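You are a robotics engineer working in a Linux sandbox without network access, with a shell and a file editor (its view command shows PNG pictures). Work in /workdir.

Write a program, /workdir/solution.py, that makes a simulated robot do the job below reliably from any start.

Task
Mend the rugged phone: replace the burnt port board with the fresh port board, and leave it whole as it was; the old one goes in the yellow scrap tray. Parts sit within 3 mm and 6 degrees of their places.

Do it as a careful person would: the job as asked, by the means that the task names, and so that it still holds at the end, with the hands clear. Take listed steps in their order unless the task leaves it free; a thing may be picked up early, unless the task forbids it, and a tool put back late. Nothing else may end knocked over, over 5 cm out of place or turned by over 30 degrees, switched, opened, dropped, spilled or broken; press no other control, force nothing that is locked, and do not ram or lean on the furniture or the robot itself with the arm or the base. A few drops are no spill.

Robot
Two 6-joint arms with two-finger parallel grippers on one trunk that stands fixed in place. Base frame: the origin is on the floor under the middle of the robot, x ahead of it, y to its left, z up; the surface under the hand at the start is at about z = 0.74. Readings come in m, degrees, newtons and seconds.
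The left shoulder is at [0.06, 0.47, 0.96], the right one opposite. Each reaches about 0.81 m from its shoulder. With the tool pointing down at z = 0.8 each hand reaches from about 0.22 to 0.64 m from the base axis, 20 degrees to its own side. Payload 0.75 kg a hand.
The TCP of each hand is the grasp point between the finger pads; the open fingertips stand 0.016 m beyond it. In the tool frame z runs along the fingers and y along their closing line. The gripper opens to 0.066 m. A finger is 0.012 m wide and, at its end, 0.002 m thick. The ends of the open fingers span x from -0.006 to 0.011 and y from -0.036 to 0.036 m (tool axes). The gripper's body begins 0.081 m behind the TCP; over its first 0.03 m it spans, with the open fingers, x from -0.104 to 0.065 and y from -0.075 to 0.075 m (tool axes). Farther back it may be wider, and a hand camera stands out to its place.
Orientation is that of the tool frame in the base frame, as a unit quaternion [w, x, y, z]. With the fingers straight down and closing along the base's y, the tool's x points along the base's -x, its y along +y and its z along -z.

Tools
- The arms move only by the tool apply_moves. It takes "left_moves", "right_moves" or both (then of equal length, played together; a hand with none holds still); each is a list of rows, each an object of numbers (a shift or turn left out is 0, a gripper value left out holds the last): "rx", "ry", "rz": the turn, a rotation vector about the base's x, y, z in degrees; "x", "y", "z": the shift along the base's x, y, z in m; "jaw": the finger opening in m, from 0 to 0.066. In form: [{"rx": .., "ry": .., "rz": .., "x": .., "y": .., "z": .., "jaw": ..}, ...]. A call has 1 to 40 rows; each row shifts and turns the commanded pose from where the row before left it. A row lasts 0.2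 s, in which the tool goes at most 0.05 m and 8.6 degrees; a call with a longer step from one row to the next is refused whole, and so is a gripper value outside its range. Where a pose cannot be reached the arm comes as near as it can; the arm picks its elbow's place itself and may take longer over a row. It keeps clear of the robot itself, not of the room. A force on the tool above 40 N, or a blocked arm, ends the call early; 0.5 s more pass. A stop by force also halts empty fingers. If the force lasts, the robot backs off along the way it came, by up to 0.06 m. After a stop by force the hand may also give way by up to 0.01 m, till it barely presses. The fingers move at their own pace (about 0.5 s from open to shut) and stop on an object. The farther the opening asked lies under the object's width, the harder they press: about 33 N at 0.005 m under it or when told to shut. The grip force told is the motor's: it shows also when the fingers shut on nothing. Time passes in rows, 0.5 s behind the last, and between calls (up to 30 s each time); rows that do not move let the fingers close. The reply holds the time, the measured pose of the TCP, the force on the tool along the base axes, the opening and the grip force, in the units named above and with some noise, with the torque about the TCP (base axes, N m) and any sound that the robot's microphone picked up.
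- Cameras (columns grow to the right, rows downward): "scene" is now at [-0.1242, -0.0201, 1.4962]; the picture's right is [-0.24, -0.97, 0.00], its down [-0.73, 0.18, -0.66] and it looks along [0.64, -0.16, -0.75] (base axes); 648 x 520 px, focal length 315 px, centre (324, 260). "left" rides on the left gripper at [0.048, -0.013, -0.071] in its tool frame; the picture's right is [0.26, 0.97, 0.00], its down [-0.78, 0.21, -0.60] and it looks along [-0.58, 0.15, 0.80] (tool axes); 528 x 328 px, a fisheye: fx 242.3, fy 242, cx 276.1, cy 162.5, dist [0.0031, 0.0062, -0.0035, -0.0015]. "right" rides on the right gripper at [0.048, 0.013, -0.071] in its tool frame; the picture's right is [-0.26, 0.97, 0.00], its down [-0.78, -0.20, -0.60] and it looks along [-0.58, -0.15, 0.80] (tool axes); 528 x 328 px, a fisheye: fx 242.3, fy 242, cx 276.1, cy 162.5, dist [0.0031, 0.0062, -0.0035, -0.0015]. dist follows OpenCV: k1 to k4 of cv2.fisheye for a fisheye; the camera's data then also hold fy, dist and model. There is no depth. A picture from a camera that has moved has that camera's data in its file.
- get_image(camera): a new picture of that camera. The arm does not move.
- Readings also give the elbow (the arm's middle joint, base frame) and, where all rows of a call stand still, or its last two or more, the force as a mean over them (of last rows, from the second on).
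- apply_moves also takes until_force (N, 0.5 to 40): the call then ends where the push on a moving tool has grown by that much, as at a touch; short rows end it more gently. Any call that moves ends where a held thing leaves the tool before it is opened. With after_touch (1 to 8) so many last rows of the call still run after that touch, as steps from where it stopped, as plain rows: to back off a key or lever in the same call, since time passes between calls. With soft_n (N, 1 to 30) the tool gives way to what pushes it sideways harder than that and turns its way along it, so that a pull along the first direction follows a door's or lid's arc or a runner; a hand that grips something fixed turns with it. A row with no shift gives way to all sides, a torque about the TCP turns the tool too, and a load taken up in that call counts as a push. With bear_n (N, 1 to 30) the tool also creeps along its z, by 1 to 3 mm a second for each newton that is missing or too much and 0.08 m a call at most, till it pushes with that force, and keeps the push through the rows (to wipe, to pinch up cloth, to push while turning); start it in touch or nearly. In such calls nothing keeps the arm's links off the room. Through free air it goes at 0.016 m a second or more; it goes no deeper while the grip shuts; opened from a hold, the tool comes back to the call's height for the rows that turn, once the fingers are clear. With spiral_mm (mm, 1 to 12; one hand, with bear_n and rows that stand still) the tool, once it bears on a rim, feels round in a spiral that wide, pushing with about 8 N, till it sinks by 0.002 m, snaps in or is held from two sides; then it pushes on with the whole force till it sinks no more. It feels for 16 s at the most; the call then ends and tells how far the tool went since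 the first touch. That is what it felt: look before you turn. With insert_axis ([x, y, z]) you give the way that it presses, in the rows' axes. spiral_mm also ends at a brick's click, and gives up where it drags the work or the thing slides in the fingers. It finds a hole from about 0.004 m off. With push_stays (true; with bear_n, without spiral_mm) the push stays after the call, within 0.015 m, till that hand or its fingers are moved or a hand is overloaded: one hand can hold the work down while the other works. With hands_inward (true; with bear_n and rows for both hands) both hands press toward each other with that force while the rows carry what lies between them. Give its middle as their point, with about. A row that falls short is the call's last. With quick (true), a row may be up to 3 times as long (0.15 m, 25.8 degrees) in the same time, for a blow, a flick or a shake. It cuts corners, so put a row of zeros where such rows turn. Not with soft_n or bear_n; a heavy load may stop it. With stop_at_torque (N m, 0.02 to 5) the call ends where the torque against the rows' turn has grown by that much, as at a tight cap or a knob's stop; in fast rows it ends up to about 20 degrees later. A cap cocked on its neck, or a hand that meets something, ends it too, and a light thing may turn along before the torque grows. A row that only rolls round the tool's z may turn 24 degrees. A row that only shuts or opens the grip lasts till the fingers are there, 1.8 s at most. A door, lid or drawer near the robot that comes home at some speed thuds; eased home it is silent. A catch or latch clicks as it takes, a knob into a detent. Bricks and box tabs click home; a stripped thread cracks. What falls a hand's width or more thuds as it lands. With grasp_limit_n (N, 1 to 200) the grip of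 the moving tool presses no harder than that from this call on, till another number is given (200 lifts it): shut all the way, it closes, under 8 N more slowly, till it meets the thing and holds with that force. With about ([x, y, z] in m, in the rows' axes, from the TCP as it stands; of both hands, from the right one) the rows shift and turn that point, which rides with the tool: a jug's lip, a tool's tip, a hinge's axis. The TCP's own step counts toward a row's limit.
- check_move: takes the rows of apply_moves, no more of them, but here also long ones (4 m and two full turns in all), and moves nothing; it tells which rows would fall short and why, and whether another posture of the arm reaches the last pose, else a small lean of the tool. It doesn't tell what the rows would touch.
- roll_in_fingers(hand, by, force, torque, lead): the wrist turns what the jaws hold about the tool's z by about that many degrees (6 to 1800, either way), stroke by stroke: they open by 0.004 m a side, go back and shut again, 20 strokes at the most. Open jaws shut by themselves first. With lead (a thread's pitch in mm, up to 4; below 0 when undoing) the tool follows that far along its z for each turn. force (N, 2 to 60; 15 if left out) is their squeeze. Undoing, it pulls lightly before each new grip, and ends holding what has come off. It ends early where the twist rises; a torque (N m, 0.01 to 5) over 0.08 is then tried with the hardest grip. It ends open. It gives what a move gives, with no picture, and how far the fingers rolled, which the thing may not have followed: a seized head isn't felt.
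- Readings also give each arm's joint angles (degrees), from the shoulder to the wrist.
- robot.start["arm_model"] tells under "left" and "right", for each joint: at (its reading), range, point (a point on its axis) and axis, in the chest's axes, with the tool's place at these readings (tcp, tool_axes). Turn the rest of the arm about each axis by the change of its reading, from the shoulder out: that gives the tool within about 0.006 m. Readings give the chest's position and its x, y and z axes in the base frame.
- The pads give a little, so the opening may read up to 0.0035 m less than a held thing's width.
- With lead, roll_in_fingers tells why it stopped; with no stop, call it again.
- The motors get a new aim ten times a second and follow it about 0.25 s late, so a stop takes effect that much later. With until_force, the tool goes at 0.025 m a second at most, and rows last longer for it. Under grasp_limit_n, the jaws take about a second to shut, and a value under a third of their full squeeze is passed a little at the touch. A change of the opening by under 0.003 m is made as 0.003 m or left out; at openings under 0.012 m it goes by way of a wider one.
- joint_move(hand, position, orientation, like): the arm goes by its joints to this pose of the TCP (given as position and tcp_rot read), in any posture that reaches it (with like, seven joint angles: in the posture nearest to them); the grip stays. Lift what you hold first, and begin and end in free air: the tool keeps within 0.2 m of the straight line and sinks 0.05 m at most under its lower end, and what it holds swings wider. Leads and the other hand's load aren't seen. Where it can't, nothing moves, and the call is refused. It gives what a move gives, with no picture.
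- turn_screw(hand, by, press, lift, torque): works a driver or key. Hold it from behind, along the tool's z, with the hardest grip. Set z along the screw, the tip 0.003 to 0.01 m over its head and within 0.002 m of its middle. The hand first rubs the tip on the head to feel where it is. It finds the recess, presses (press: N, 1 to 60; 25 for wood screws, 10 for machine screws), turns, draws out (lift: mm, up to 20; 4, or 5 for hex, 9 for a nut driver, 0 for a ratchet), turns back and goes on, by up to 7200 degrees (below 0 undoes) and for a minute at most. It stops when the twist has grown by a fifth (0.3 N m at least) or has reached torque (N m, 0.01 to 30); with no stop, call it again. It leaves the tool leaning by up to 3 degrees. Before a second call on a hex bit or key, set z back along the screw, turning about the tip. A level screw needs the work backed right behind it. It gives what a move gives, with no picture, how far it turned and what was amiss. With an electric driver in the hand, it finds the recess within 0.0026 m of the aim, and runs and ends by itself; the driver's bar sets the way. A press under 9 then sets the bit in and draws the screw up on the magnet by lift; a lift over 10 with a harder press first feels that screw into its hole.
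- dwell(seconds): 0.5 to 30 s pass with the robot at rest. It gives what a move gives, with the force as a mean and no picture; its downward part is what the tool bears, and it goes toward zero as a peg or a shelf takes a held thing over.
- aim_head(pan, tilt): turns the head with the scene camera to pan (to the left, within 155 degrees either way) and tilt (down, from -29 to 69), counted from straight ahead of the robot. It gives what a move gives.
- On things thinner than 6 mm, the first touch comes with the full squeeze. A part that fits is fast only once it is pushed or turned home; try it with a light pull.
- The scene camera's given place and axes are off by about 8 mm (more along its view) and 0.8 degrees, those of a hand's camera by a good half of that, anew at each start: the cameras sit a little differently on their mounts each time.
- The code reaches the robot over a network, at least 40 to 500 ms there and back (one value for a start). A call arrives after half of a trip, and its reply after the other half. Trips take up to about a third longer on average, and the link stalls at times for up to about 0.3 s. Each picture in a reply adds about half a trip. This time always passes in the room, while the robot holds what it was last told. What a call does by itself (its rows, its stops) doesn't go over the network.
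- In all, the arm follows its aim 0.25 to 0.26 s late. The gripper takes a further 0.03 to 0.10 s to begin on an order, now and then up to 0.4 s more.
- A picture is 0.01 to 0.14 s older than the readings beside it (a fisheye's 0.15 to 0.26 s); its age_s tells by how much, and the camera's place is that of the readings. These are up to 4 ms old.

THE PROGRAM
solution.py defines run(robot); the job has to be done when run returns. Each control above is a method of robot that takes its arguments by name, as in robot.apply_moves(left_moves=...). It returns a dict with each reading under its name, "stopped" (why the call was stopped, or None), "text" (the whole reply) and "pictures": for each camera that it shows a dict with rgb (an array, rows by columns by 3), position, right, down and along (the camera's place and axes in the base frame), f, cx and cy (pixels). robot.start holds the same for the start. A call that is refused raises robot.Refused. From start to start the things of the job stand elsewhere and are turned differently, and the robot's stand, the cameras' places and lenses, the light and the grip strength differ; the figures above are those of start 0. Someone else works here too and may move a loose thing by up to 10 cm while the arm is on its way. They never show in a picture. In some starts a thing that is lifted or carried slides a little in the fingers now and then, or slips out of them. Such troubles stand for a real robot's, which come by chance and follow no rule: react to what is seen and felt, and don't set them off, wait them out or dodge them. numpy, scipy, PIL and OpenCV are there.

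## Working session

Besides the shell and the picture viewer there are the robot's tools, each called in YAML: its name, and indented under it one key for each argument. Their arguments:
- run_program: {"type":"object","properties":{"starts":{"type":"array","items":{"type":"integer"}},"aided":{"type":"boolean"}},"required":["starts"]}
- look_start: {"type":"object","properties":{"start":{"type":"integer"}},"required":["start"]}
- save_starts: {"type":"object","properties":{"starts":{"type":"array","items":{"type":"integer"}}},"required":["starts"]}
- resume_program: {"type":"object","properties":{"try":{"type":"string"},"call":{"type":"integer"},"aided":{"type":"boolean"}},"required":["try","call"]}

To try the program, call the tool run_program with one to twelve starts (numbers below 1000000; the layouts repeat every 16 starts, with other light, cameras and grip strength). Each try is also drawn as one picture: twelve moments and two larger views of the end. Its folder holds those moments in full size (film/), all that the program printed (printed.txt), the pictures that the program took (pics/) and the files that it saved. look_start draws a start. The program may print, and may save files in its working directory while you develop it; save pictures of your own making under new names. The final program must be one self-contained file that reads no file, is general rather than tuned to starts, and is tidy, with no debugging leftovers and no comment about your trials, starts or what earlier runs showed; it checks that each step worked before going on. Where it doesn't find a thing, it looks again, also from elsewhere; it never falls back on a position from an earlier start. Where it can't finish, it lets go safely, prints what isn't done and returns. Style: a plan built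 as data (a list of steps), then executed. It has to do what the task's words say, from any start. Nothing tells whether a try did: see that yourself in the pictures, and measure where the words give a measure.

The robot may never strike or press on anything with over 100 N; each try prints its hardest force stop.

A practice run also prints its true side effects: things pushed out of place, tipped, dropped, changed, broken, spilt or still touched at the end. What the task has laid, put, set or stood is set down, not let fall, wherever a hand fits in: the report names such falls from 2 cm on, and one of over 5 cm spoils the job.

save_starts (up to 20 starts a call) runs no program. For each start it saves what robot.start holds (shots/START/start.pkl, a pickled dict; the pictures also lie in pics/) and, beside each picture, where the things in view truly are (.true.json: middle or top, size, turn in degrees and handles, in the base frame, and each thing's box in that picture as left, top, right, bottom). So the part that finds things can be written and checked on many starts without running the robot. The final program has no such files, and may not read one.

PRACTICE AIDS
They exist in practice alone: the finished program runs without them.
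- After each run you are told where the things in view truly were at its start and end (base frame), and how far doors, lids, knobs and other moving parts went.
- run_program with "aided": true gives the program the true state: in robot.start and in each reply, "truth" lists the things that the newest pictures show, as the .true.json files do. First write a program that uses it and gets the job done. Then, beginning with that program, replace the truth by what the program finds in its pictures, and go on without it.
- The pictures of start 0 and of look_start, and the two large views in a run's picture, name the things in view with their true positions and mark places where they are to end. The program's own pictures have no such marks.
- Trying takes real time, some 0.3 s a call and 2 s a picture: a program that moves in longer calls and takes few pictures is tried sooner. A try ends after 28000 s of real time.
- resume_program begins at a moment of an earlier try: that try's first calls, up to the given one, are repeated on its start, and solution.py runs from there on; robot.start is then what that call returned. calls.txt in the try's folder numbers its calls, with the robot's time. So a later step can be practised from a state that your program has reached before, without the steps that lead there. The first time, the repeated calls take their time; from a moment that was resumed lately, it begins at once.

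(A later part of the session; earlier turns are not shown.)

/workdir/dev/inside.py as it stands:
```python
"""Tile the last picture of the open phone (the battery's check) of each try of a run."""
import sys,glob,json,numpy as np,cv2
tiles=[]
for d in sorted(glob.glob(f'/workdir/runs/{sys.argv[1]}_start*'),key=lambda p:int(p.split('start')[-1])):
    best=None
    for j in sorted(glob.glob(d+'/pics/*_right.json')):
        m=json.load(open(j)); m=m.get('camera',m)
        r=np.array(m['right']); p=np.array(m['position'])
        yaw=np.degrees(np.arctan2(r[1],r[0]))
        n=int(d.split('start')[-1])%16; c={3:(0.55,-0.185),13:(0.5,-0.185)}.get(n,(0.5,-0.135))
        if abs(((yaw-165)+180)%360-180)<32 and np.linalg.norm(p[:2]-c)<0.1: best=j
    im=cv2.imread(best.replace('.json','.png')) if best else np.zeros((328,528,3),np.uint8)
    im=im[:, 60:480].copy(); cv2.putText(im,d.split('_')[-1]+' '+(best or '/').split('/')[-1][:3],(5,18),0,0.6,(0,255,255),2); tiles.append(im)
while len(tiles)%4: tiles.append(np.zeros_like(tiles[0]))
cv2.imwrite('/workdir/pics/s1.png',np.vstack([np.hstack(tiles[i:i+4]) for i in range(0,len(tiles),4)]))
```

```bash
cd /workdir && python3 dev/inside.py 072 2>&1 | tail -5; cmp solution.py old/solution_071.py && echo same; cat src/e_bench.py src/f_hand.py
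```

```text
same


# ---------------------------------------------------------------- the bench

MAP_CELL = 2 * MM
MAP_REACH = 0.36
ARM_REACH = 0.58
PITCH_REACH = 0.1
MOST_TURNED = {"speaker": 45, "upturned speaker": 45, "fresh board": 180}
QUARTER_TURNS = [flat_pose(0, 0, 0, yaw) for yaw in (0, 90, -90, 180)]


def agrees(match, share=0.5):
    return match.count >= 12 and match.share >= share


def track(view, bodies, body, lattices, doubt):
    """Move a body by a step out of some lattices, if the picture then shows it clearly better. Returns its match."""
    kept = best = body.pose
    match = fit([view], bodies, {body: FIXED}, (2,))[body]
    for steps in lattices:
        body.pose = kept
        scan([view], bodies, body, steps)
        moved = fit([view], bodies, {body: doubt}, (3, 2, 2), {body: kept})[body]
        if agrees(moved, max(match.share + 0.08, 0.45)):
            best, match = body.pose, moved
    body.pose = best
    return match


def showing(views, body, match):
    """The share of a body's edges that agree, counting those too that other things would hide or wash out."""
    bare = sum(len(shape_marks(view, body, [body]).points) for view in views)
    return match.share * match.count / max(match.count, bare, 12)


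def looseness(bodies):
    """How far each body may have shifted between two looks."""
    return {body: FIXED if body.name == "holder" else FLAT for body in bodies}


class Bench:
    """The things whose places are known, and a map of the distance to everything else."""

    def __init__(self):
        self.shapes = {name: Shape(name) for name in SHAPES}
        self.things, self.last_seen, self.middle = {}, {}, None
        self.clearance = np.ones(grid(MAP_REACH, MAP_REACH, MAP_CELL).shape[:2], np.float32)

    def bodies(self, but=None):
        return [body for body in self.things.values() if body is not but]

    def put(self, name, at):
        self.things[name] = Body(self.shapes[name], at, name)

    def lose(self, name):
        self.last_seen[name] = self.things.pop(name).pose

    def last_pose(self, name):
        """Where a thing was last seen or, if it never was, the middle of the bench before the phone."""
        return self.last_seen.get(name, flat_pose(*self.middle - (0.1, 0), BENCH_Z))

    def seat(self, name):
        return self.things["phone"].pose @ PARTS[name].seat

    def put_phone(self, at):
        """Take the holder to stand at some pose, with the whole phone in it. Returns what shows of them."""
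        self.middle = at[:2, 3]
        self.put("holder", at)
        self.put("phone", raised(at, 10 * MM))
        for name in ("cover", "battery", "speaker", "burnt board"):
            self.put(name, self.seat(name))
        return [self.things[name] for name in ("holder", "phone", "cover")]

    def match_phone(self, view):
        """The pose at which a picture shows the closed phone in its holder; or None."""
        told, best = view.pose, (0.6, None)
        looked_at = told[:3, 3] + told[:3, 2] * (BENCH_Z - told[2, 3]) / told[2, 2]
        for at in seek(view, self.shapes["holder"], pose(looked_at)):
            group = self.put_phone(at)
            matches = fit([view], group, {view: spread(10, 1.5), **dict.fromkeys(group, FIXED)}, (4, 3, 2)).values()
            at, view.pose = told @ inverse(view.pose) @ at, told
            if all(agrees(match, best[0]) for match in matches):
                best = min(match.share for match in matches), at
        return best[1]

    def ground(self, body):
        """Points on what lies under a body. The cover is hollow, and rests on its rim alone."""
        x, y, width, length = body.shape.blocks[0, :4]
        shares = grid(12, 12, 1).reshape(-1, 3) / 12
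        shares = shares[abs(shares).max(1) >= (body.name == "cover")]
        places = apply(body.pose, shares * (width / 2 - MM, length / 2 - MM, 0) + (x, y, 0))
        below = [other for other in self.bodies(body) if body.name in PARTS or other.name == "holder"]
        return np.c_[places[:, :2], heights(below, places)]

    def levelled(self, body):
        """The pose in which a body would lie level on most of what is under it."""
        return flat_pose(*body.pose[:2, 3], np.percentile(self.ground(body)[:, 2], 65), yaw_of(body.pose))

    def rested(self, body):
        """The pose in which a body would lie on the highest points under it, with its middle as low as can be."""
        points = self.ground(body)
        places = np.c_[points[:, :2] - body.pose[:2, 3], np.ones(len(points))]
        along_x, along_y, height = linprog(places.mean(0), -places, -points[:, 2], bounds=(None, None)).x
        level = flat_pose(*body.pose[:2, 3], height, yaw_of(body.pose))
        return shifted(level, np.r_[0, 0, 0, np.arctan([along_y, -along_x, 0])])

    def lodgings(self, body, eye):
        """The poses on the line of sight to a body in which it could lie, level or aslant."""
        seen, poses = body.pose, []
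        for height in BENCH_Z + np.arange(0, 40, 5) * MM:
            body.pose = shifted(seen, (eye - seen[:3, 3]) * (height - seen[2, 3]) / (eye[2] - seen[2, 3]))
            for at in (self.levelled(body), self.rested(body)):
                new = all((abs(gap(at, other)) > spread(2, 4))[2:5].any() for other in poses)
                poses += [at] if new and abs(at[2, 3] - height) < 3.5 * MM else []
        return poses

    def refit(self, views, body):
        """Fit a body that may have shifted in its plane. Returns the match."""
        bodies = self.bodies(body) + [body]
        scan(views, bodies, body, lattice(x=(8, 1), y=(8, 1), rz=(8, 2)))
        return fit(views, bodies, {body: 3 * FLAT})[body]

    def refit_askew(self, views, body):
        """Fit a part that may lie level or askew, which takes pictures from two sides. Returns how well it shows."""
        bodies, start, body.pose = self.bodies(body) + [body], body.pose, self.levelled(body)
        level, flat, rested = showing(views, body, self.refit(views, body)), body.pose, self.rested(body)
        loosely = lambda: (showing(views, body, fit(views, bodies, {body: ASKEW})[body]), body.pose)
        fits = [loosely()]
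        for body.pose in [] if fits[0][0] > 0.85 else [flat, rested, start]:
            scan(views, bodies, body, lattice((4, 1), (4, 1), (6, 1.5), (16, 8), (16, 8)))
            fits.append(loosely())
        share, body.pose = max(fits, key=lambda entry: entry[0])
        if share < level or (abs(gap(body.pose, flat)) < spread(0.9, 4))[2:5].all():
            share, body.pose = level, flat
        return share

    def align(self, views, unsure):
        """Fit the cameras of some pictures to one and the same layout of the things, but for an unsure one."""
        loose = {**dict.fromkeys(views, spread(1, 0.4)), **looseness(self.bodies(unsure))}
        fit(views, self.bodies(), loose, (3, 2, 2))

    def forms(self, name):
        return [self.shapes[form] for form in FORMS.get(name, [name])]

    def tell_form(self, views, body):
        """Find on which side a part lies, and which way round. If in doubt, it lies upright and as it did."""
        start, fits = body.pose, []
        for body.shape in self.forms(body.name):
            for quarter in QUARTER_TURNS:
                body.pose = start @ quarter
                share, count = self.refit(views, body)
                merit = (3 * share - 2) * count + 65 * body.upright - abs(yaw_of(quarter)) / 15
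                fits.append((merit, body.shape, body.pose))
        _, body.shape, body.pose = max(fits, key=lambda entry: entry[0])

    def sightings(self, view, body):
        """Where a picture seems to show a body, round the pose that it had: each time a merit and the body there."""
        least = 0.4 if body.upright and body.name in PARTS else 0.65
        for body.pose in seek(view, body.shape, self.levelled(body), MOST_TURNED.get(body.shape.name, 90)):
            for body.pose in self.lodgings(body, view.pose[:3, 3]):
                if self.room(self.clearance, body.pose[:3, 3]) > 0:
                    match = self.refit([view], body)
                    if body.name in PARTS and tilt_of(body.pose) > 2:
                        match = fit([view], self.bodies() + [body], {body: ASKEW})[body]
                    share = showing([view], body, match)
                    if share > least and not self.mistaken(body):
                        yield share * match.count ** 0.5, Body(body.shape, body.pose, body.name)

    def mistaken(self, body):
        """Whether a body lies just where another of the same size is known to: the two boards look alike."""
        alike = [other for other in self.bodies(body) if np.allclose(other.shape.size, body.shape.size)]
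        return any(np.linalg.norm(gap(other.pose, body.pose)[:2]) < 15 * MM for other in alike)

    def locate(self, view, name, last):
        """Seek a thing in a picture, round the pose that it last had. Returns whether it seems to show."""
        found = [entry for shape in self.forms(name) for entry in self.sightings(view, Body(shape, last, name))]
        if found:
            self.things[name] = max(found, key=lambda entry: entry[0])[1]
        return bool(found)

    def relocate(self, view, body):
        """Seek a body that doesn't show where it lay. Returns whether it shows elsewhere; if not, it is left there."""
        del self.things[body.name]
        found = self.things[body.name] if self.locate(view, body.name, body.pose) else body
        moved = np.linalg.norm(gap(found.pose, body.pose)[:2]) > 10 * MM
        self.things[body.name] = found if moved else body
        return moved

    def map_clutter(self, view):
        """Note, for each place, the distance to the next that shows neither the bench top nor a known thing."""
        places = grid(MAP_REACH, MAP_REACH, MAP_CELL) + (*self.middle, BENCH_Z)
        pixels = view.project(places)
        seen = view.sees(pixels)
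        view.hide([corners for body in self.bodies() for corners in body.solids()])
        known = cv2.dilate((seen & ~view.sees(pixels)).astype(np.uint8), np.ones((7, 7), np.uint8)) > 0
        tones = np.log(cv2.GaussianBlur(sample(view.colour, pixels), (0, 0), 1.2) + 1e-3)
        near = seen & ~known & (np.linalg.norm(places[..., :2] - self.middle, axis=-1) < 0.15)
        tones -= np.median(tones[near], axis=0)
        bare = seen & (tones.std(-1) + 0.06 * abs(tones.mean(-1)) < 0.052)
        clutter = cv2.morphologyEx((~bare & ~known).astype(np.uint8), cv2.MORPH_OPEN, np.ones((3, 3), np.uint8))
        self.clearance = cv2.distanceTransform(1 - clutter, cv2.DIST_L2, 5) * MAP_CELL

    def cells(self, points):
        return (points[..., :2] - self.middle + MAP_REACH) / MAP_CELL

    def room(self, distances, points):
        return sample(distances, self.cells(points), cv2.INTER_NEAREST)

    def free_spots(self, name, shoulder):
        """Poses, best first, at which a part can lie on the bench within the hand's reach, room and sight.

        Reach to spare counts for a place; pitching the hand adds to it the more, the more that faces outward there.
        """
        taken = np.zeros(self.clearance.shape, np.uint8)
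        for corners in (c for body in self.bodies(self.things[name]) for c in body.solids()):
            cv2.fillConvexPoly(taken, cv2.convexHull(self.cells(corners).round().astype(np.int32)), 1)
        nearest = np.minimum(cv2.distanceTransform(1 - taken, cv2.DIST_L2, 5) * MAP_CELL, self.clearance)
        on_part, half = GRASPS[name][0].pose, self.shapes[name].size
        fingers = grid(6 * MM, GRASPS[name][0].opening / 2 + 6 * MM, 3 * MM).reshape(-1, 3)
        sight = grid(0, 9 * MM, 3 * MM).reshape(-1, 3) + (28 * MM, 0, 0)
        footprint = np.vstack([grid(1, 1, 1 / 6).reshape(-1, 3) * half, apply(on_part, np.vstack([fingers, sight]))])
        places, spots = grid(0.27, 0.27, 5 * MM).reshape(-1, 1, 3) + (*self.middle, BENCH_Z), []
        way = np.linalg.norm(places[:, 0] - self.seat(name)[:3, 3], axis=1)
        for yaw in range(-120, 61, 15):
            rotation = turn("z", yaw).T
            room = self.room(nearest, places + footprint @ rotation).min(1)
            tips = places[:, 0] + on_part[:3, 3] @ rotation
            outward, heading = (tips - shoulder)[:, :2], (on_part[:3, 0] @ rotation)[:2]
            far, overhead = np.linalg.norm(outward, axis=1), self.room(self.clearance, tips)
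            spare = ARM_REACH - far + PITCH_REACH * abs(outward @ heading) / far
            merit = np.minimum(np.c_[room, overhead, spare], np.array([14, 65, 100]) * MM) @ (16, 3, 2) - way
            usable = np.nonzero((room > 5 * MM) & (overhead > 40 * MM) & (far < ARM_REACH))[0]
            spots += [(merit[k] - 0.1 * MM * abs(yaw), (*places[k, 0], yaw)) for k in usable]
        return (flat_pose(*spot) for _, spot in sorted(spots, reverse=True))


# ---------------------------------------------------------------- the hand and its camera

CARRY_Z = BENCH_Z + 45 * MM
WIDE_OPEN = 0.066
WRIST_BEND = 22 * DEG
BELOW_TIPS = np.array([(0, -35, 12), (0, 35, 12)]) * MM
HOUSING = (grid(96, 96, 16).reshape(-1, 3) + (-24, 0, -88)) * MM
IN_FINGERS = spread((1, 0.4, 4), (0.6, 2, 0.6))
SLIDES = [lattice(x=(2, 1), z=(8, 1)), lattice(x=(8, 1), z=(8, 1), ry=(12, 3))]
GRIP_SHIFTS = [lattice(x=(8, 1), y=(8, 1), rz=(8, 2)), lattice((5, 1), (5, 1), (4, 1))]
JOINT_ERROR = 1.5 * DEG
FRAME_ERROR = spread(8, 1)
FIX_SCATTER = spread(1.5, 0.6)

Fix = namedtuple("Fix", "read causes correction")


class Hand:
    """The right hand in the work frame: the arm's readings, with the correction that the last picture gave."""

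    def __init__(self, robot, bench):
        self.robot, self.bench, self.arm = robot, bench, Arm(robot)
        self.mount, self.correction, self.fixes = MOUNT, np.zeros(6), []
        self.held, self.grasp, self.grip, self.matches = None, None, None, {}

    @property
    def pose(self):
        return shifted(self.arm.read @ TIPS, self.correction)

    def reading(self, target):
        return shifted(target, -self.correction) @ inverse(TIPS)

    def reaches(self, target):
        return self.arm.chain.allows(self.arm.chain.posture(self.reading(target)), 1.5 * DEG)

    def awkwardness(self, at, opening, body):
        """How badly a pose by a body suits the hand: for what it would touch, and for a wrist too straight to steer."""
        fingers = [np.linspace(solid[:4], solid[4:], 4).reshape(-1, 3) for solid in Fingers(opening).solids]
        points = apply(at, np.vstack(fingers + [HOUSING]))
        things = heights(self.bench.bodies(body), points) - points[:, 2] - 1.5 * MM
        clutter = (BENCH_Z + 50 * MM - points[:, 2]) * (self.bench.room(self.bench.clearance, points) == 0)
        straight = WRIST_BEND - self.arm.chain.posture(self.reading(at))[4]
        return np.maximum([10 * things.max() / MM, clutter.max() / MM, 3 * straight / DEG], 0).sum()

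    def crampedness(self, at):
        """How awkward it is to set the held part down at some pose, with room to spare for the opening fingers."""
        return self.awkwardness(self.holding(at), self.grasp.opening + 12 * MM, self.held)

    def grasp_on(self, body):
        """The way to grip a part: the usual one, unless that is out of reach, awkward or has failed; or None."""
        best, least = None, np.inf
        for grasp in body.shape.grasps:
            at, cost = body.pose @ grasp.pose, grasp.cost + 20 * body.failed_yaws.count(grasp.yaw)
            if cost < least and self.reaches(at) and self.reaches(raised(at, 45 * MM)):
                useless = body.upright and not self.reaches(self.aloft(self.bench.seat(body.name) @ grasp.pose))
                cost += self.awkwardness(at, grasp.opening, body) + 100 * useless
                best, least = (grasp, cost) if cost < least else (best, least)
        return best

    def holding(self, at):
        """The hand's pose that puts the held part at some pose."""
        return at @ inverse(self.grip)

    def glide(self, target, **options):
        self.arm.glide(self.reading(target), **options)

    def settle(self, target, within, tries, frame=np.eye(4)):
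        self.arm.settle(self.reading(target), TIPS @ frame, within, tries)

    def aloft(self, target):
        """A pose raised, if need be, till the fingers and what they hold pass over everything on the bench."""
        points = apply(self.grip, np.vstack(self.held.shape.solids)) if self.held else BELOW_TIPS
        tops = [corners[:, 2].max() + 6 * MM for body in self.bench.bodies(self.held) for corners in body.solids()]
        return raised(target, max(max(tops + [CARRY_Z]) - apply(target, points)[:, 2].min(), 0))

    def rise(self):
        if self.aloft(self.pose)[2, 3] > self.pose[2, 3] + 3 * MM:
            self.glide(self.aloft(self.pose), stride=0.015)

    def travel(self, target):
        """Go up, and across to a pose or to the carrying height over it. The wrist turns the way its stops allow."""
        self.rise()
        chain, end = self.arm.chain, self.reading(self.aloft(target))
        joints = chain.posture(end)
        if not chain.allows(joints):
            raise Trouble("a pose is out of reach")
        halfway = pose((self.arm.read + end)[:3, 3] / 2, chain.forward((self.arm.joints + joints) / 2)[0][:3, :3])
        self.arm.glide(halfway, end, stride=0.025 if self.held else 0.04)

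    def picture(self):
        view = View(self.robot.get_image(camera="right")["pictures"]["right"])
        view.pose = self.pose @ self.mount
        view.hide(Body(Fingers(self.arm.width), self.pose).solids())
        return view

    def calibrate(self, picture):
        """Find how the camera sits on the hand from a picture of the open fingers. Returns whether they showed."""
        view, fingers = View(picture), Body(Fingers(self.arm.width), inverse(MOUNT))
        view.pose = np.eye(4)
        scan([view], [], fingers, lattice((12, 1), (8, 1), (12, 1.5)))
        view.pose, fingers.pose = inverse(fingers.pose), np.eye(4)
        match = fit([view], [], {view: spread(3, 0.5), fingers: FIXED}, (5, 3, 2))[fingers]
        self.mount = view.pose
        return agrees(match, 0.6)

    def orient(self, group):
        """Fix the hand against some bodies while it may still be far off. Returns whether they showed."""
        view = self.picture()
        snap(view, group, group, lattice(rx=(12, 0.7), ry=(12, 0.7), rz=(9, 3)))
        matches = fit([view], group, {view: spread(15, 4), **dict.fromkeys(group, FIXED)}, (8, 6, 4, 3, 2))
        return all(agrees(match, 0.6) for match in matches.values()) and self.fix(view, 1.5)

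    def causes(self):
        """How likely errors of the joints, and of the work frame, would show in the correction at this posture."""
        return np.c_[self.arm.jacobian * JOINT_ERROR, np.diag(FRAME_ERROR)]

    def note_fix(self):
        self.fixes.append(Fix(self.arm.read, self.causes(), self.correction))

    def foresee(self):
        """Take up the correction that the fixes so far lead one to expect. Returns how far off the last was made."""
        causes = np.vstack([fix.causes / FIX_SCATTER[:, None] for fix in self.fixes])
        found = np.concatenate([fix.correction / FIX_SCATTER for fix in self.fixes])
        errors, last = np.linalg.solve(causes.T @ causes + np.eye(12), causes.T @ found), self.fixes[-1]
        way = np.linalg.norm(gap(self.arm.read, last.read) / spread(150, 90))
        self.correction = self.causes() @ errors + max(1 - way ** 2, 0) * (last.correction - last.causes @ errors)
        return min(way, 1.5)

    def look(self, unsure=None):
        """Take a picture, and from it correct the poses of the hand, of what it holds and of the things in sight."""
        self.feel()
        unrest = self.foresee()
        view = self.picture()
        clear, self.matches = view.clear, {}
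        if self.held:
            self.held.pose = self.pose @ self.grip
            self.matches[self.held] = self.follow(view)
            view.hide(self.held.solids())
        self.fix(view, unrest, unsure)
        if self.held:
            self.held.pose = self.pose @ self.grip
        view.clear = clear
        return view

    def fix(self, view, unrest, unsure=None):
        """Fit the camera to those things, but for an unsure one, that lie where they did. Returns whether any do.

        The unrest tells how far the hand is from its last fix. The doubt is kept small, so that a few edges at the
        picture's rim, which a shadow may displace, can't drag the fit far.
        """
        bodies = self.bench.bodies(self.held)
        before = {thing: thing.pose for thing in [view] + bodies}
        doubt, reach = spread(0.3 + 0.7 * unrest, 0.15 + 0.25 * unrest), (0.5 + 2.5 * unrest, 0.5)
        marks = [body for body in bodies if body is not unsure]
        while marks:
            snap(view, bodies, marks, lattice(rx=reach, ry=reach))
            self.matches.update(fit([view], bodies, {view: doubt, **looseness(marks)}, priors=before))
            stray = [body for body in marks if self.matches[body].count >= 12 and not agrees(self.matches[body], 0.4)]
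            if not stray and any(agrees(self.matches[body]) for body in marks):
                self.correction = gap(view.pose @ inverse(self.mount), self.arm.read @ TIPS)
                self.note_fix()
                return True
            for thing, at in before.items():
                thing.pose = at
            marks = [body for body in marks if stray and body not in stray]
        return False

    def follow(self, view):
        """Note where the held part has slid to, if the picture shows that it has. Returns its match."""
        axes = self.grip[:3, :3]
        slides = [(steps.reshape(-1, 3) @ axes).reshape(-1, 6) for steps in SLIDES]
        match = track(view, self.bench.bodies(), self.held, slides, (IN_FINGERS.reshape(2, 3) @ abs(axes)).ravel())
        self.grip = inverse(self.pose) @ self.held.pose
        return match

    def hold(self, body, grasp):
        """Note how a part sits in the fingers, which may have shifted or raised it as they shut."""
        view = self.look()
        if not agrees(self.matches[body], 0.6):
            track(view, self.bench.bodies(), body, GRIP_SHIFTS, spread(3, (0.7, 0.7, 3)))
        self.held, self.grasp, self.grip, body.failed_yaws = body, grasp, inverse(self.pose) @ body.pose, []
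        body.marks = face_marks(view, body) if body.upright and body.name != "cover" else None

    def feel(self):
        """Check that the fingers still hold their part."""
        if self.held and self.arm.width < self.grasp.width - 4 * MM:
            name, self.held.pose, self.held = self.held.name, self.pose @ self.grip, None
            self.bench.lose(name)
            raise Trouble(f"the {name} slipped out of the fingers")

    def let_go(self, at):
        """Open the fingers, and take the part to come to rest at some pose."""
        body, self.held = self.held, None
        body.pose, body.marks = at, None
        self.arm.jaws(self.grasp.opening)
```

View /workdir/pics/s1.png

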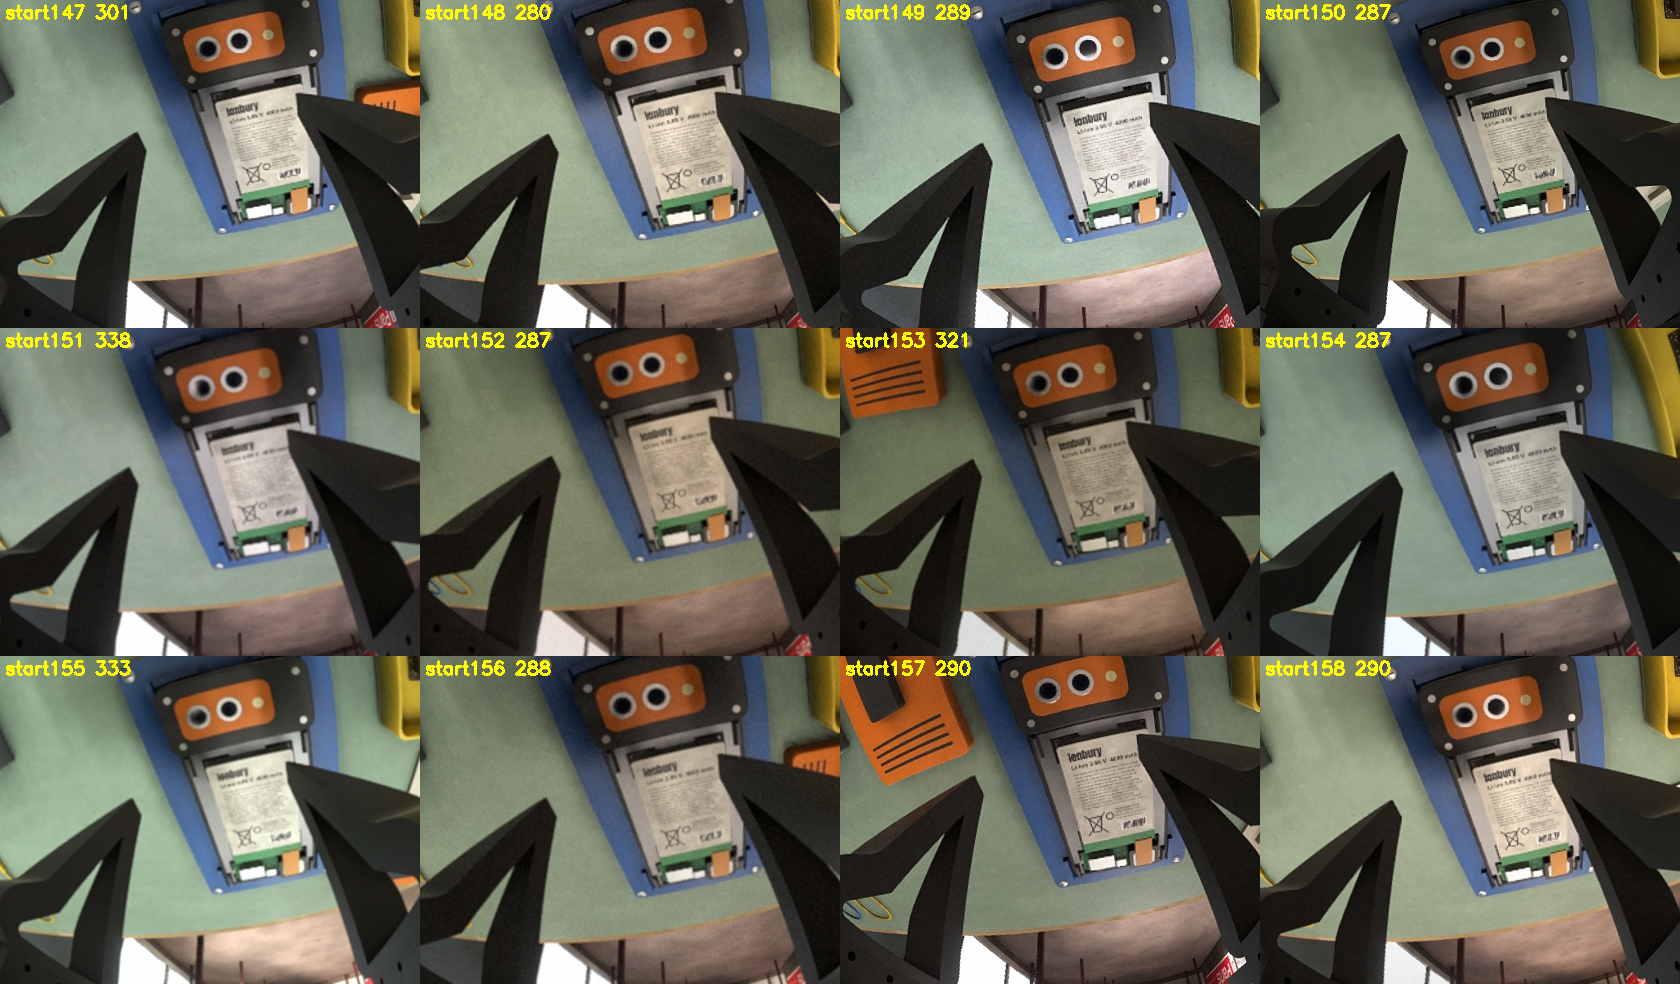

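run_program:
  starts: [159,160,161,162,163,164,165,166,167,168,169,170]

```text
start 159: the program ran to its end; ended at 466 s after 292 calls; force stops 0; side effects: none; picture: runs/073_start159/film.png
truly, at the start (base frame, m): fresh port board middle [0.343, -0.038, 0.756], turned -165.0 degrees; orange back cover middle [0.5, -0.116, 0.768], turned 180.0 degrees; yellow scrap tray top [0.35, -0.205, 0.744], turned -180.0 degrees; yellow scrap tray middle [0.35, -0.205, 0.752], turned -180.0 degrees; leaflet middle [0.52, -0.443, 0.873], turned 168.0 degrees; rugged phone middle [0.5, -0.135, 0.759], turned 180.0 degrees; board rest middle [0.343, -0.038, 0.746], turned -165.0 degrees
truly, at the end (base frame, m): fresh port board middle [0.501, -0.072, 0.761], turned 180.0 degrees; orange back cover middle [0.5, -0.115, 0.768], turned -180.0 degrees; burnt port board middle [0.349, -0.206, 0.748], turned 179.0 degrees; yellow scrap tray top [0.35, -0.205, 0.744], turned 180.0 degrees; board rest middle [0.343, -0.038, 0.746], turned -165.0 degrees; yellow scrap tray middle [0.35, -0.205, 0.752], turned 180.0 degrees; rugged phone middle [0.5, -0.135, 0.759], turned -180.0 degrees; leaflet middle [0.52, -0.443, 0.873], turned 168.0 degrees
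The phone is mended, and the burnt board lies in the tray.

start 160: the program ran to its end; ended at 393 s after 285 calls; force stops 0; side effects: none; picture: runs/073_start160/film.png
truly, at the start (base frame, m): fresh port board middle [0.36, -0.07, 0.756], turned -150.0 degrees; orange back cover middle [0.5, -0.116, 0.768], turned -180.0 degrees; yellow scrap tray top [0.35, -0.205, 0.744], turned -180.0 degrees; board rest middle [0.36, -0.07, 0.746], turned -150.0 degrees; yellow scrap tray middle [0.35, -0.205, 0.752], turned -180.0 degrees; leaflet middle [0.529, -0.468, 0.873], turned 174.0 degrees; rugged phone middle [0.5, -0.135, 0.759], turned -180.0 degrees
truly, at the end (base frame, m): fresh port board middle [0.499, -0.073, 0.761], turned -180.0 degrees; orange back cover middle [0.5, -0.116, 0.768], turned -180.0 degrees; burnt port board middle [0.35, -0.205, 0.748], turned 179.0 degrees; yellow scrap tray top [0.35, -0.205, 0.744], turned -180.0 degrees; board rest middle [0.36, -0.07, 0.746], turned -150.0 degrees; yellow scrap tray middle [0.35, -0.205, 0.752], turned -180.0 degrees; rugged phone middle [0.5, -0.135, 0.759], turned -180.0 degrees; leaflet middle [0.529, -0.468, 0.873], turned 174.0 degrees
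The phone is mended, and the burnt board lies in the tray.

start 161: the program ran to its end; ended at 474 s after 298 calls; force stops 0; side effects: none; picture: runs/073_start161/film.png
truly, at the start (base frame, m): fresh port board middle [0.348, -0.057, 0.756], turned 169.0 degrees; orange back cover middle [0.5, -0.116, 0.768], turned 180.0 degrees; yellow scrap tray top [0.37, -0.181, 0.744], turned 174.0 degrees; yellow scrap tray middle [0.37, -0.181, 0.752], turned 174.0 degrees; leaflet middle [0.505, -0.464, 0.873], turned -175.0 degrees; rugged phone middle [0.5, -0.135, 0.759], turned 180.0 degrees; board rest middle [0.348, -0.057, 0.746], turned 169.0 degrees
truly, at the end (base frame, m): fresh port board middle [0.499, -0.073, 0.761], turned -180.0 degrees; orange back cover middle [0.5, -0.116, 0.768], turned -180.0 degrees; burnt port board middle [0.37, -0.181, 0.748], turned 174.0 degrees; yellow scrap tray top [0.37, -0.181, 0.744], turned 174.0 degrees; board rest middle [0.348, -0.057, 0.746], turned 169.0 degrees; yellow scrap tray middle [0.37, -0.181, 0.752], turned 174.0 degrees; rugged phone middle [0.5, -0.135, 0.759], turned -180.0 degrees; leaflet middle [0.505, -0.464, 0.873], turned -175.0 degrees
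The phone is mended, and the burnt board lies in the tray.

start 162: the program ran to its end; ended at 420 s after 298 calls; force stops 0; side effects: none; picture: runs/073_start162/film.png
truly, at the start (base frame, m): fresh port board middle [0.354, -0.047, 0.756], turned -153.0 degrees; orange back cover middle [0.5, -0.116, 0.768], turned 180.0 degrees; yellow scrap tray top [0.357, -0.163, 0.744], turned -176.0 degrees; board rest middle [0.354, -0.047, 0.746], turned -153.0 degrees; yellow scrap tray middle [0.357, -0.163, 0.752], turned -176.0 degrees; rugged phone middle [0.5, -0.135, 0.759], turned 180.0 degrees; leaflet middle [0.527, -0.493, 0.873], turned -174.0 degrees
truly, at the end (base frame, m): fresh port board middle [0.5, -0.073, 0.761], turned 180.0 degrees; orange back cover middle [0.5, -0.115, 0.768], turned -180.0 degrees; burnt port board middle [0.356, -0.166, 0.748], turned -177.0 degrees; yellow scrap tray top [0.356, -0.165, 0.744], turned -177.0 degrees; yellow scrap tray middle [0.356, -0.165, 0.752], turned -177.0 degrees; board rest middle [0.354, -0.047, 0.746], turned -153.0 degrees; rugged phone middle [0.5, -0.135, 0.759], turned 180.0 degrees; leaflet middle [0.527, -0.493, 0.873], turned -174.0 degrees
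The phone is mended, and the burnt board lies in the tray.

start 163: the program ran to its end; ended at 448 s after 295 calls; force stops 0; side effects: none; picture: runs/073_start163/film.png
truly, at the start (base frame, m): fresh port board middle [0.418, -0.067, 0.756], turned 163.0 degrees; orange back cover middle [0.55, -0.166, 0.768], turned 180.0 degrees; yellow scrap tray top [0.4, -0.255, 0.744], turned -180.0 degrees; board rest middle [0.418, -0.067, 0.746], turned 163.0 degrees; leaflet middle [0.571, -0.526, 0.873], turned -172.0 degrees; yellow scrap tray middle [0.4, -0.255, 0.752], turned -180.0 degrees; rugged phone middle [0.55, -0.185, 0.759], turned 180.0 degrees
truly, at the end (base frame, m): fresh port board middle [0.549, -0.123, 0.761], turned -180.0 degrees; orange back cover middle [0.55, -0.166, 0.768], turned -180.0 degrees; burnt port board middle [0.396, -0.254, 0.748], turned -180.0 degrees; yellow scrap tray top [0.4, -0.254, 0.744], turned -179.0 degrees; yellow scrap tray middle [0.4, -0.254, 0.752], turned -179.0 degrees; board rest middle [0.418, -0.067, 0.746], turned 163.0 degrees; rugged phone middle [0.55, -0.185, 0.759], turned -180.0 degrees; leaflet middle [0.571, -0.526, 0.873], turned -172.0 degrees
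The phone is mended, and the burnt board lies in the tray.

start 164: the program ran to its end; ended at 412 s after 308 calls; force stops 0; side effects: none; picture: runs/073_start164/film.png
truly, at the start (base frame, m): fresh port board middle [0.337, -0.024, 0.756], turned 173.0 degrees; orange back cover middle [0.5, -0.116, 0.768], turned -180.0 degrees; yellow scrap tray top [0.35, -0.205, 0.744], turned -180.0 degrees; yellow scrap tray middle [0.35, -0.205, 0.752], turned -180.0 degrees; board rest middle [0.337, -0.024, 0.746], turned 173.0 degrees; rugged phone middle [0.5, -0.135, 0.759], turned -180.0 degrees; leaflet middle [0.515, -0.483, 0.873], turned 176.0 degrees
truly, at the end (base frame, m): fresh port board middle [0.5, -0.073, 0.761], turned -180.0 degrees; orange back cover middle [0.5, -0.115, 0.768], turned -180.0 degrees; burnt port board middle [0.348, -0.206, 0.748], turned 179.0 degrees; yellow scrap tray top [0.35, -0.205, 0.744], turned -180.0 degrees; yellow scrap tray middle [0.35, -0.205, 0.752], turned -180.0 degrees; board rest middle [0.337, -0.024, 0.746], turned 173.0 degrees; rugged phone middle [0.5, -0.134, 0.759], turned -180.0 degrees; leaflet middle [0.515, -0.483, 0.873], turned 176.0 degrees
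The phone is mended, and the burnt board lies in the tray.

start 165: the program ran to its end; ended at 378 s after 288 calls; force stops 0; side effects: none; picture: runs/073_start165/film.png
truly, at the start (base frame, m): fresh port board middle [0.331, -0.048, 0.756], turned -148.0 degrees; orange back cover middle [0.5, -0.116, 0.768], turned 180.0 degrees; yellow scrap tray top [0.35, -0.205, 0.744], turned -180.0 degrees; board rest middle [0.331, -0.048, 0.746], turned -148.0 degrees; leaflet middle [0.522, -0.489, 0.873], turned -179.0 degrees; yellow scrap tray middle [0.35, -0.205, 0.752], turned -180.0 degrees; rugged phone middle [0.5, -0.135, 0.759], turned 180.0 degrees
truly, at the end (base frame, m): fresh port board middle [0.5, -0.073, 0.761], turned -180.0 degrees; orange back cover middle [0.5, -0.115, 0.768], turned -180.0 degrees; burnt port board middle [0.349, -0.206, 0.748], turned 179.0 degrees; yellow scrap tray top [0.35, -0.205, 0.744], turned 180.0 degrees; board rest middle [0.331, -0.048, 0.746], turned -148.0 degrees; yellow scrap tray middle [0.35, -0.205, 0.752], turned 180.0 degrees; rugged phone middle [0.5, -0.135, 0.759], turned -180.0 degrees; leaflet middle [0.522, -0.489, 0.873], turned -179.0 degrees
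The phone is mended, and the burnt board lies in the tray.

start 166: the program ran to its end; ended at 544 s after 296 calls; force stops 0; side effects: none; picture: runs/073_start166/film.png
truly, at the start (base frame, m): fresh port board middle [0.357, -0.029, 0.756], turned -152.0 degrees; orange back cover middle [0.5, -0.116, 0.768], turned 180.0 degrees; yellow scrap tray top [0.35, -0.205, 0.744], turned -180.0 degrees; leaflet middle [0.492, -0.447, 0.873], turned -180.0 degrees; yellow scrap tray middle [0.35, -0.205, 0.752], turned -180.0 degrees; board rest middle [0.357, -0.029, 0.746], turned -152.0 degrees; rugged phone middle [0.5, -0.135, 0.759], turned 180.0 degrees
truly, at the end (base frame, m): fresh port board middle [0.5, -0.073, 0.761], turned 180.0 degrees; orange back cover middle [0.5, -0.116, 0.768], turned -180.0 degrees; burnt port board middle [0.349, -0.206, 0.748], turned 180.0 degrees; yellow scrap tray top [0.35, -0.205, 0.744], turned 180.0 degrees; yellow scrap tray middle [0.35, -0.205, 0.752], turned 180.0 degrees; board rest middle [0.357, -0.029, 0.746], turned -152.0 degrees; rugged phone middle [0.5, -0.135, 0.759], turned -180.0 degrees; leaflet middle [0.492, -0.447, 0.873], turned -180.0 degrees
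The phone is mended, and the burnt board lies in the tray.

start 167: the program ran to its end; ended at 433 s after 309 calls; force stops 0; side effects: none; picture: runs/073_start167/film.png
truly, at the start (base frame, m): fresh port board middle [0.329, -0.042, 0.756], turned -175.0 degrees; orange back cover middle [0.5, -0.116, 0.768], turned -180.0 degrees; yellow scrap tray top [0.35, -0.205, 0.744], turned -180.0 degrees; yellow scrap tray middle [0.35, -0.205, 0.752], turned -180.0 degrees; board rest middle [0.329, -0.042, 0.746], turned -175.0 degrees; rugged phone middle [0.5, -0.135, 0.759], turned -180.0 degrees; leaflet middle [0.536, -0.478, 0.873], turned 173.0 degrees
truly, at the end (base frame, m): fresh port board middle [0.5, -0.073, 0.761], turned -180.0 degrees; orange back cover middle [0.5, -0.116, 0.768], turned -180.0 degrees; burnt port board middle [0.348, -0.204, 0.748], turned -180.0 degrees; yellow scrap tray top [0.35, -0.205, 0.744], turned -180.0 degrees; board rest middle [0.329, -0.042, 0.746], turned -175.0 degrees; yellow scrap tray middle [0.35, -0.205, 0.752], turned -180.0 degrees; rugged phone middle [0.5, -0.135, 0.759], turned -180.0 degrees; leaflet middle [0.536, -0.478, 0.873], turned 173.0 degrees
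The phone is mended, and the burnt board lies in the tray.

start 168: the program ran to its end; ended at 461 s after 289 calls; force stops 0; side effects: none; picture: runs/073_start168/film.png
truly, at the start (base frame, m): fresh port board middle [0.374, -0.074, 0.756], turned -177.0 degrees; orange back cover middle [0.5, -0.116, 0.768], turned 180.0 degrees; yellow scrap tray top [0.35, -0.205, 0.744], turned -180.0 degrees; board rest middle [0.374, -0.074, 0.746], turned -177.0 degrees; leaflet middle [0.497, -0.483, 0.873], turned 176.0 degrees; yellow scrap tray middle [0.35, -0.205, 0.752], turned -180.0 degrees; rugged phone middle [0.5, -0.135, 0.759], turned 180.0 degrees
truly, at the end (base frame, m): fresh port board middle [0.5, -0.073, 0.761], turned 180.0 degrees; orange back cover middle [0.5, -0.116, 0.768], turned -180.0 degrees; burnt port board middle [0.349, -0.207, 0.748], turned 180.0 degrees; yellow scrap tray top [0.35, -0.206, 0.744], turned 179.0 degrees; board rest middle [0.374, -0.074, 0.746], turned -177.0 degrees; yellow scrap tray middle [0.35, -0.206, 0.752], turned 179.0 degrees; rugged phone middle [0.5, -0.135, 0.759], turned -180.0 degrees; leaflet middle [0.497, -0.483, 0.873], turned 176.0 degrees
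The phone is mended, and the burnt board lies in the tray.

start 169: the simulator could not run this start; take another

start 170: the program ran to its end; ended at 444 s after 322 calls; force stops 0; side effects: none; picture: runs/073_start170/film.png
truly, at the start (base frame, m): fresh port board middle [0.32, -0.049, 0.756], turned 169.0 degrees; orange back cover middle [0.5, -0.116, 0.768], turned 180.0 degrees; yellow scrap tray top [0.374, -0.181, 0.744], turned 112.0 degrees; leaflet middle [0.511, -0.468, 0.873], turned 178.0 degrees; yellow scrap tray middle [0.374, -0.181, 0.752], turned 112.0 degrees; board rest middle [0.32, -0.049, 0.746], turned 169.0 degrees; rugged phone middle [0.5, -0.135, 0.759], turned 180.0 degrees
truly, at the end (base frame, m): fresh port board middle [0.5, -0.072, 0.761], turned -180.0 degrees; orange back cover middle [0.5, -0.115, 0.768], turned 180.0 degrees; burnt port board middle [0.375, -0.182, 0.748], turned 113.0 degrees; yellow scrap tray top [0.374, -0.181, 0.744], turned 112.0 degrees; board rest middle [0.32, -0.049, 0.746], turned 169.0 degrees; yellow scrap tray middle [0.374, -0.181, 0.752], turned 112.0 degrees; rugged phone middle [0.5, -0.135, 0.759], turned 180.0 degrees; leaflet middle [0.511, -0.468, 0.873], turned 178.0 degrees
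put the battery back: the battery slipped out of the fingers
The phone is mended, and the burnt board lies in the tray.
```

```bash
cd /workdir && ls -d runs/073_*; ls -la runs/073_start169 2>&1 | head; tail -5 runs/073_start169/calls.txt 2>&1 | cut -c1-200; cat runs/073_start169/printed.txt 2>&1 | head; python3 dev/inside.py 073 2>&1 | tail -3
```

```text
runs/073_start159
runs/073_start160
runs/073_start161
runs/073_start162
runs/073_start163
runs/073_start164
runs/073_start165
runs/073_start166
runs/073_start167
runs/073_start168
runs/073_start170
ls: cannot access 'runs/073_start169': No such file or directory
tail: cannot open 'runs/073_start169/calls.txt' for reading: No such file or directory
cat: runs/073_start169/printed.txt: No such file or directory
```

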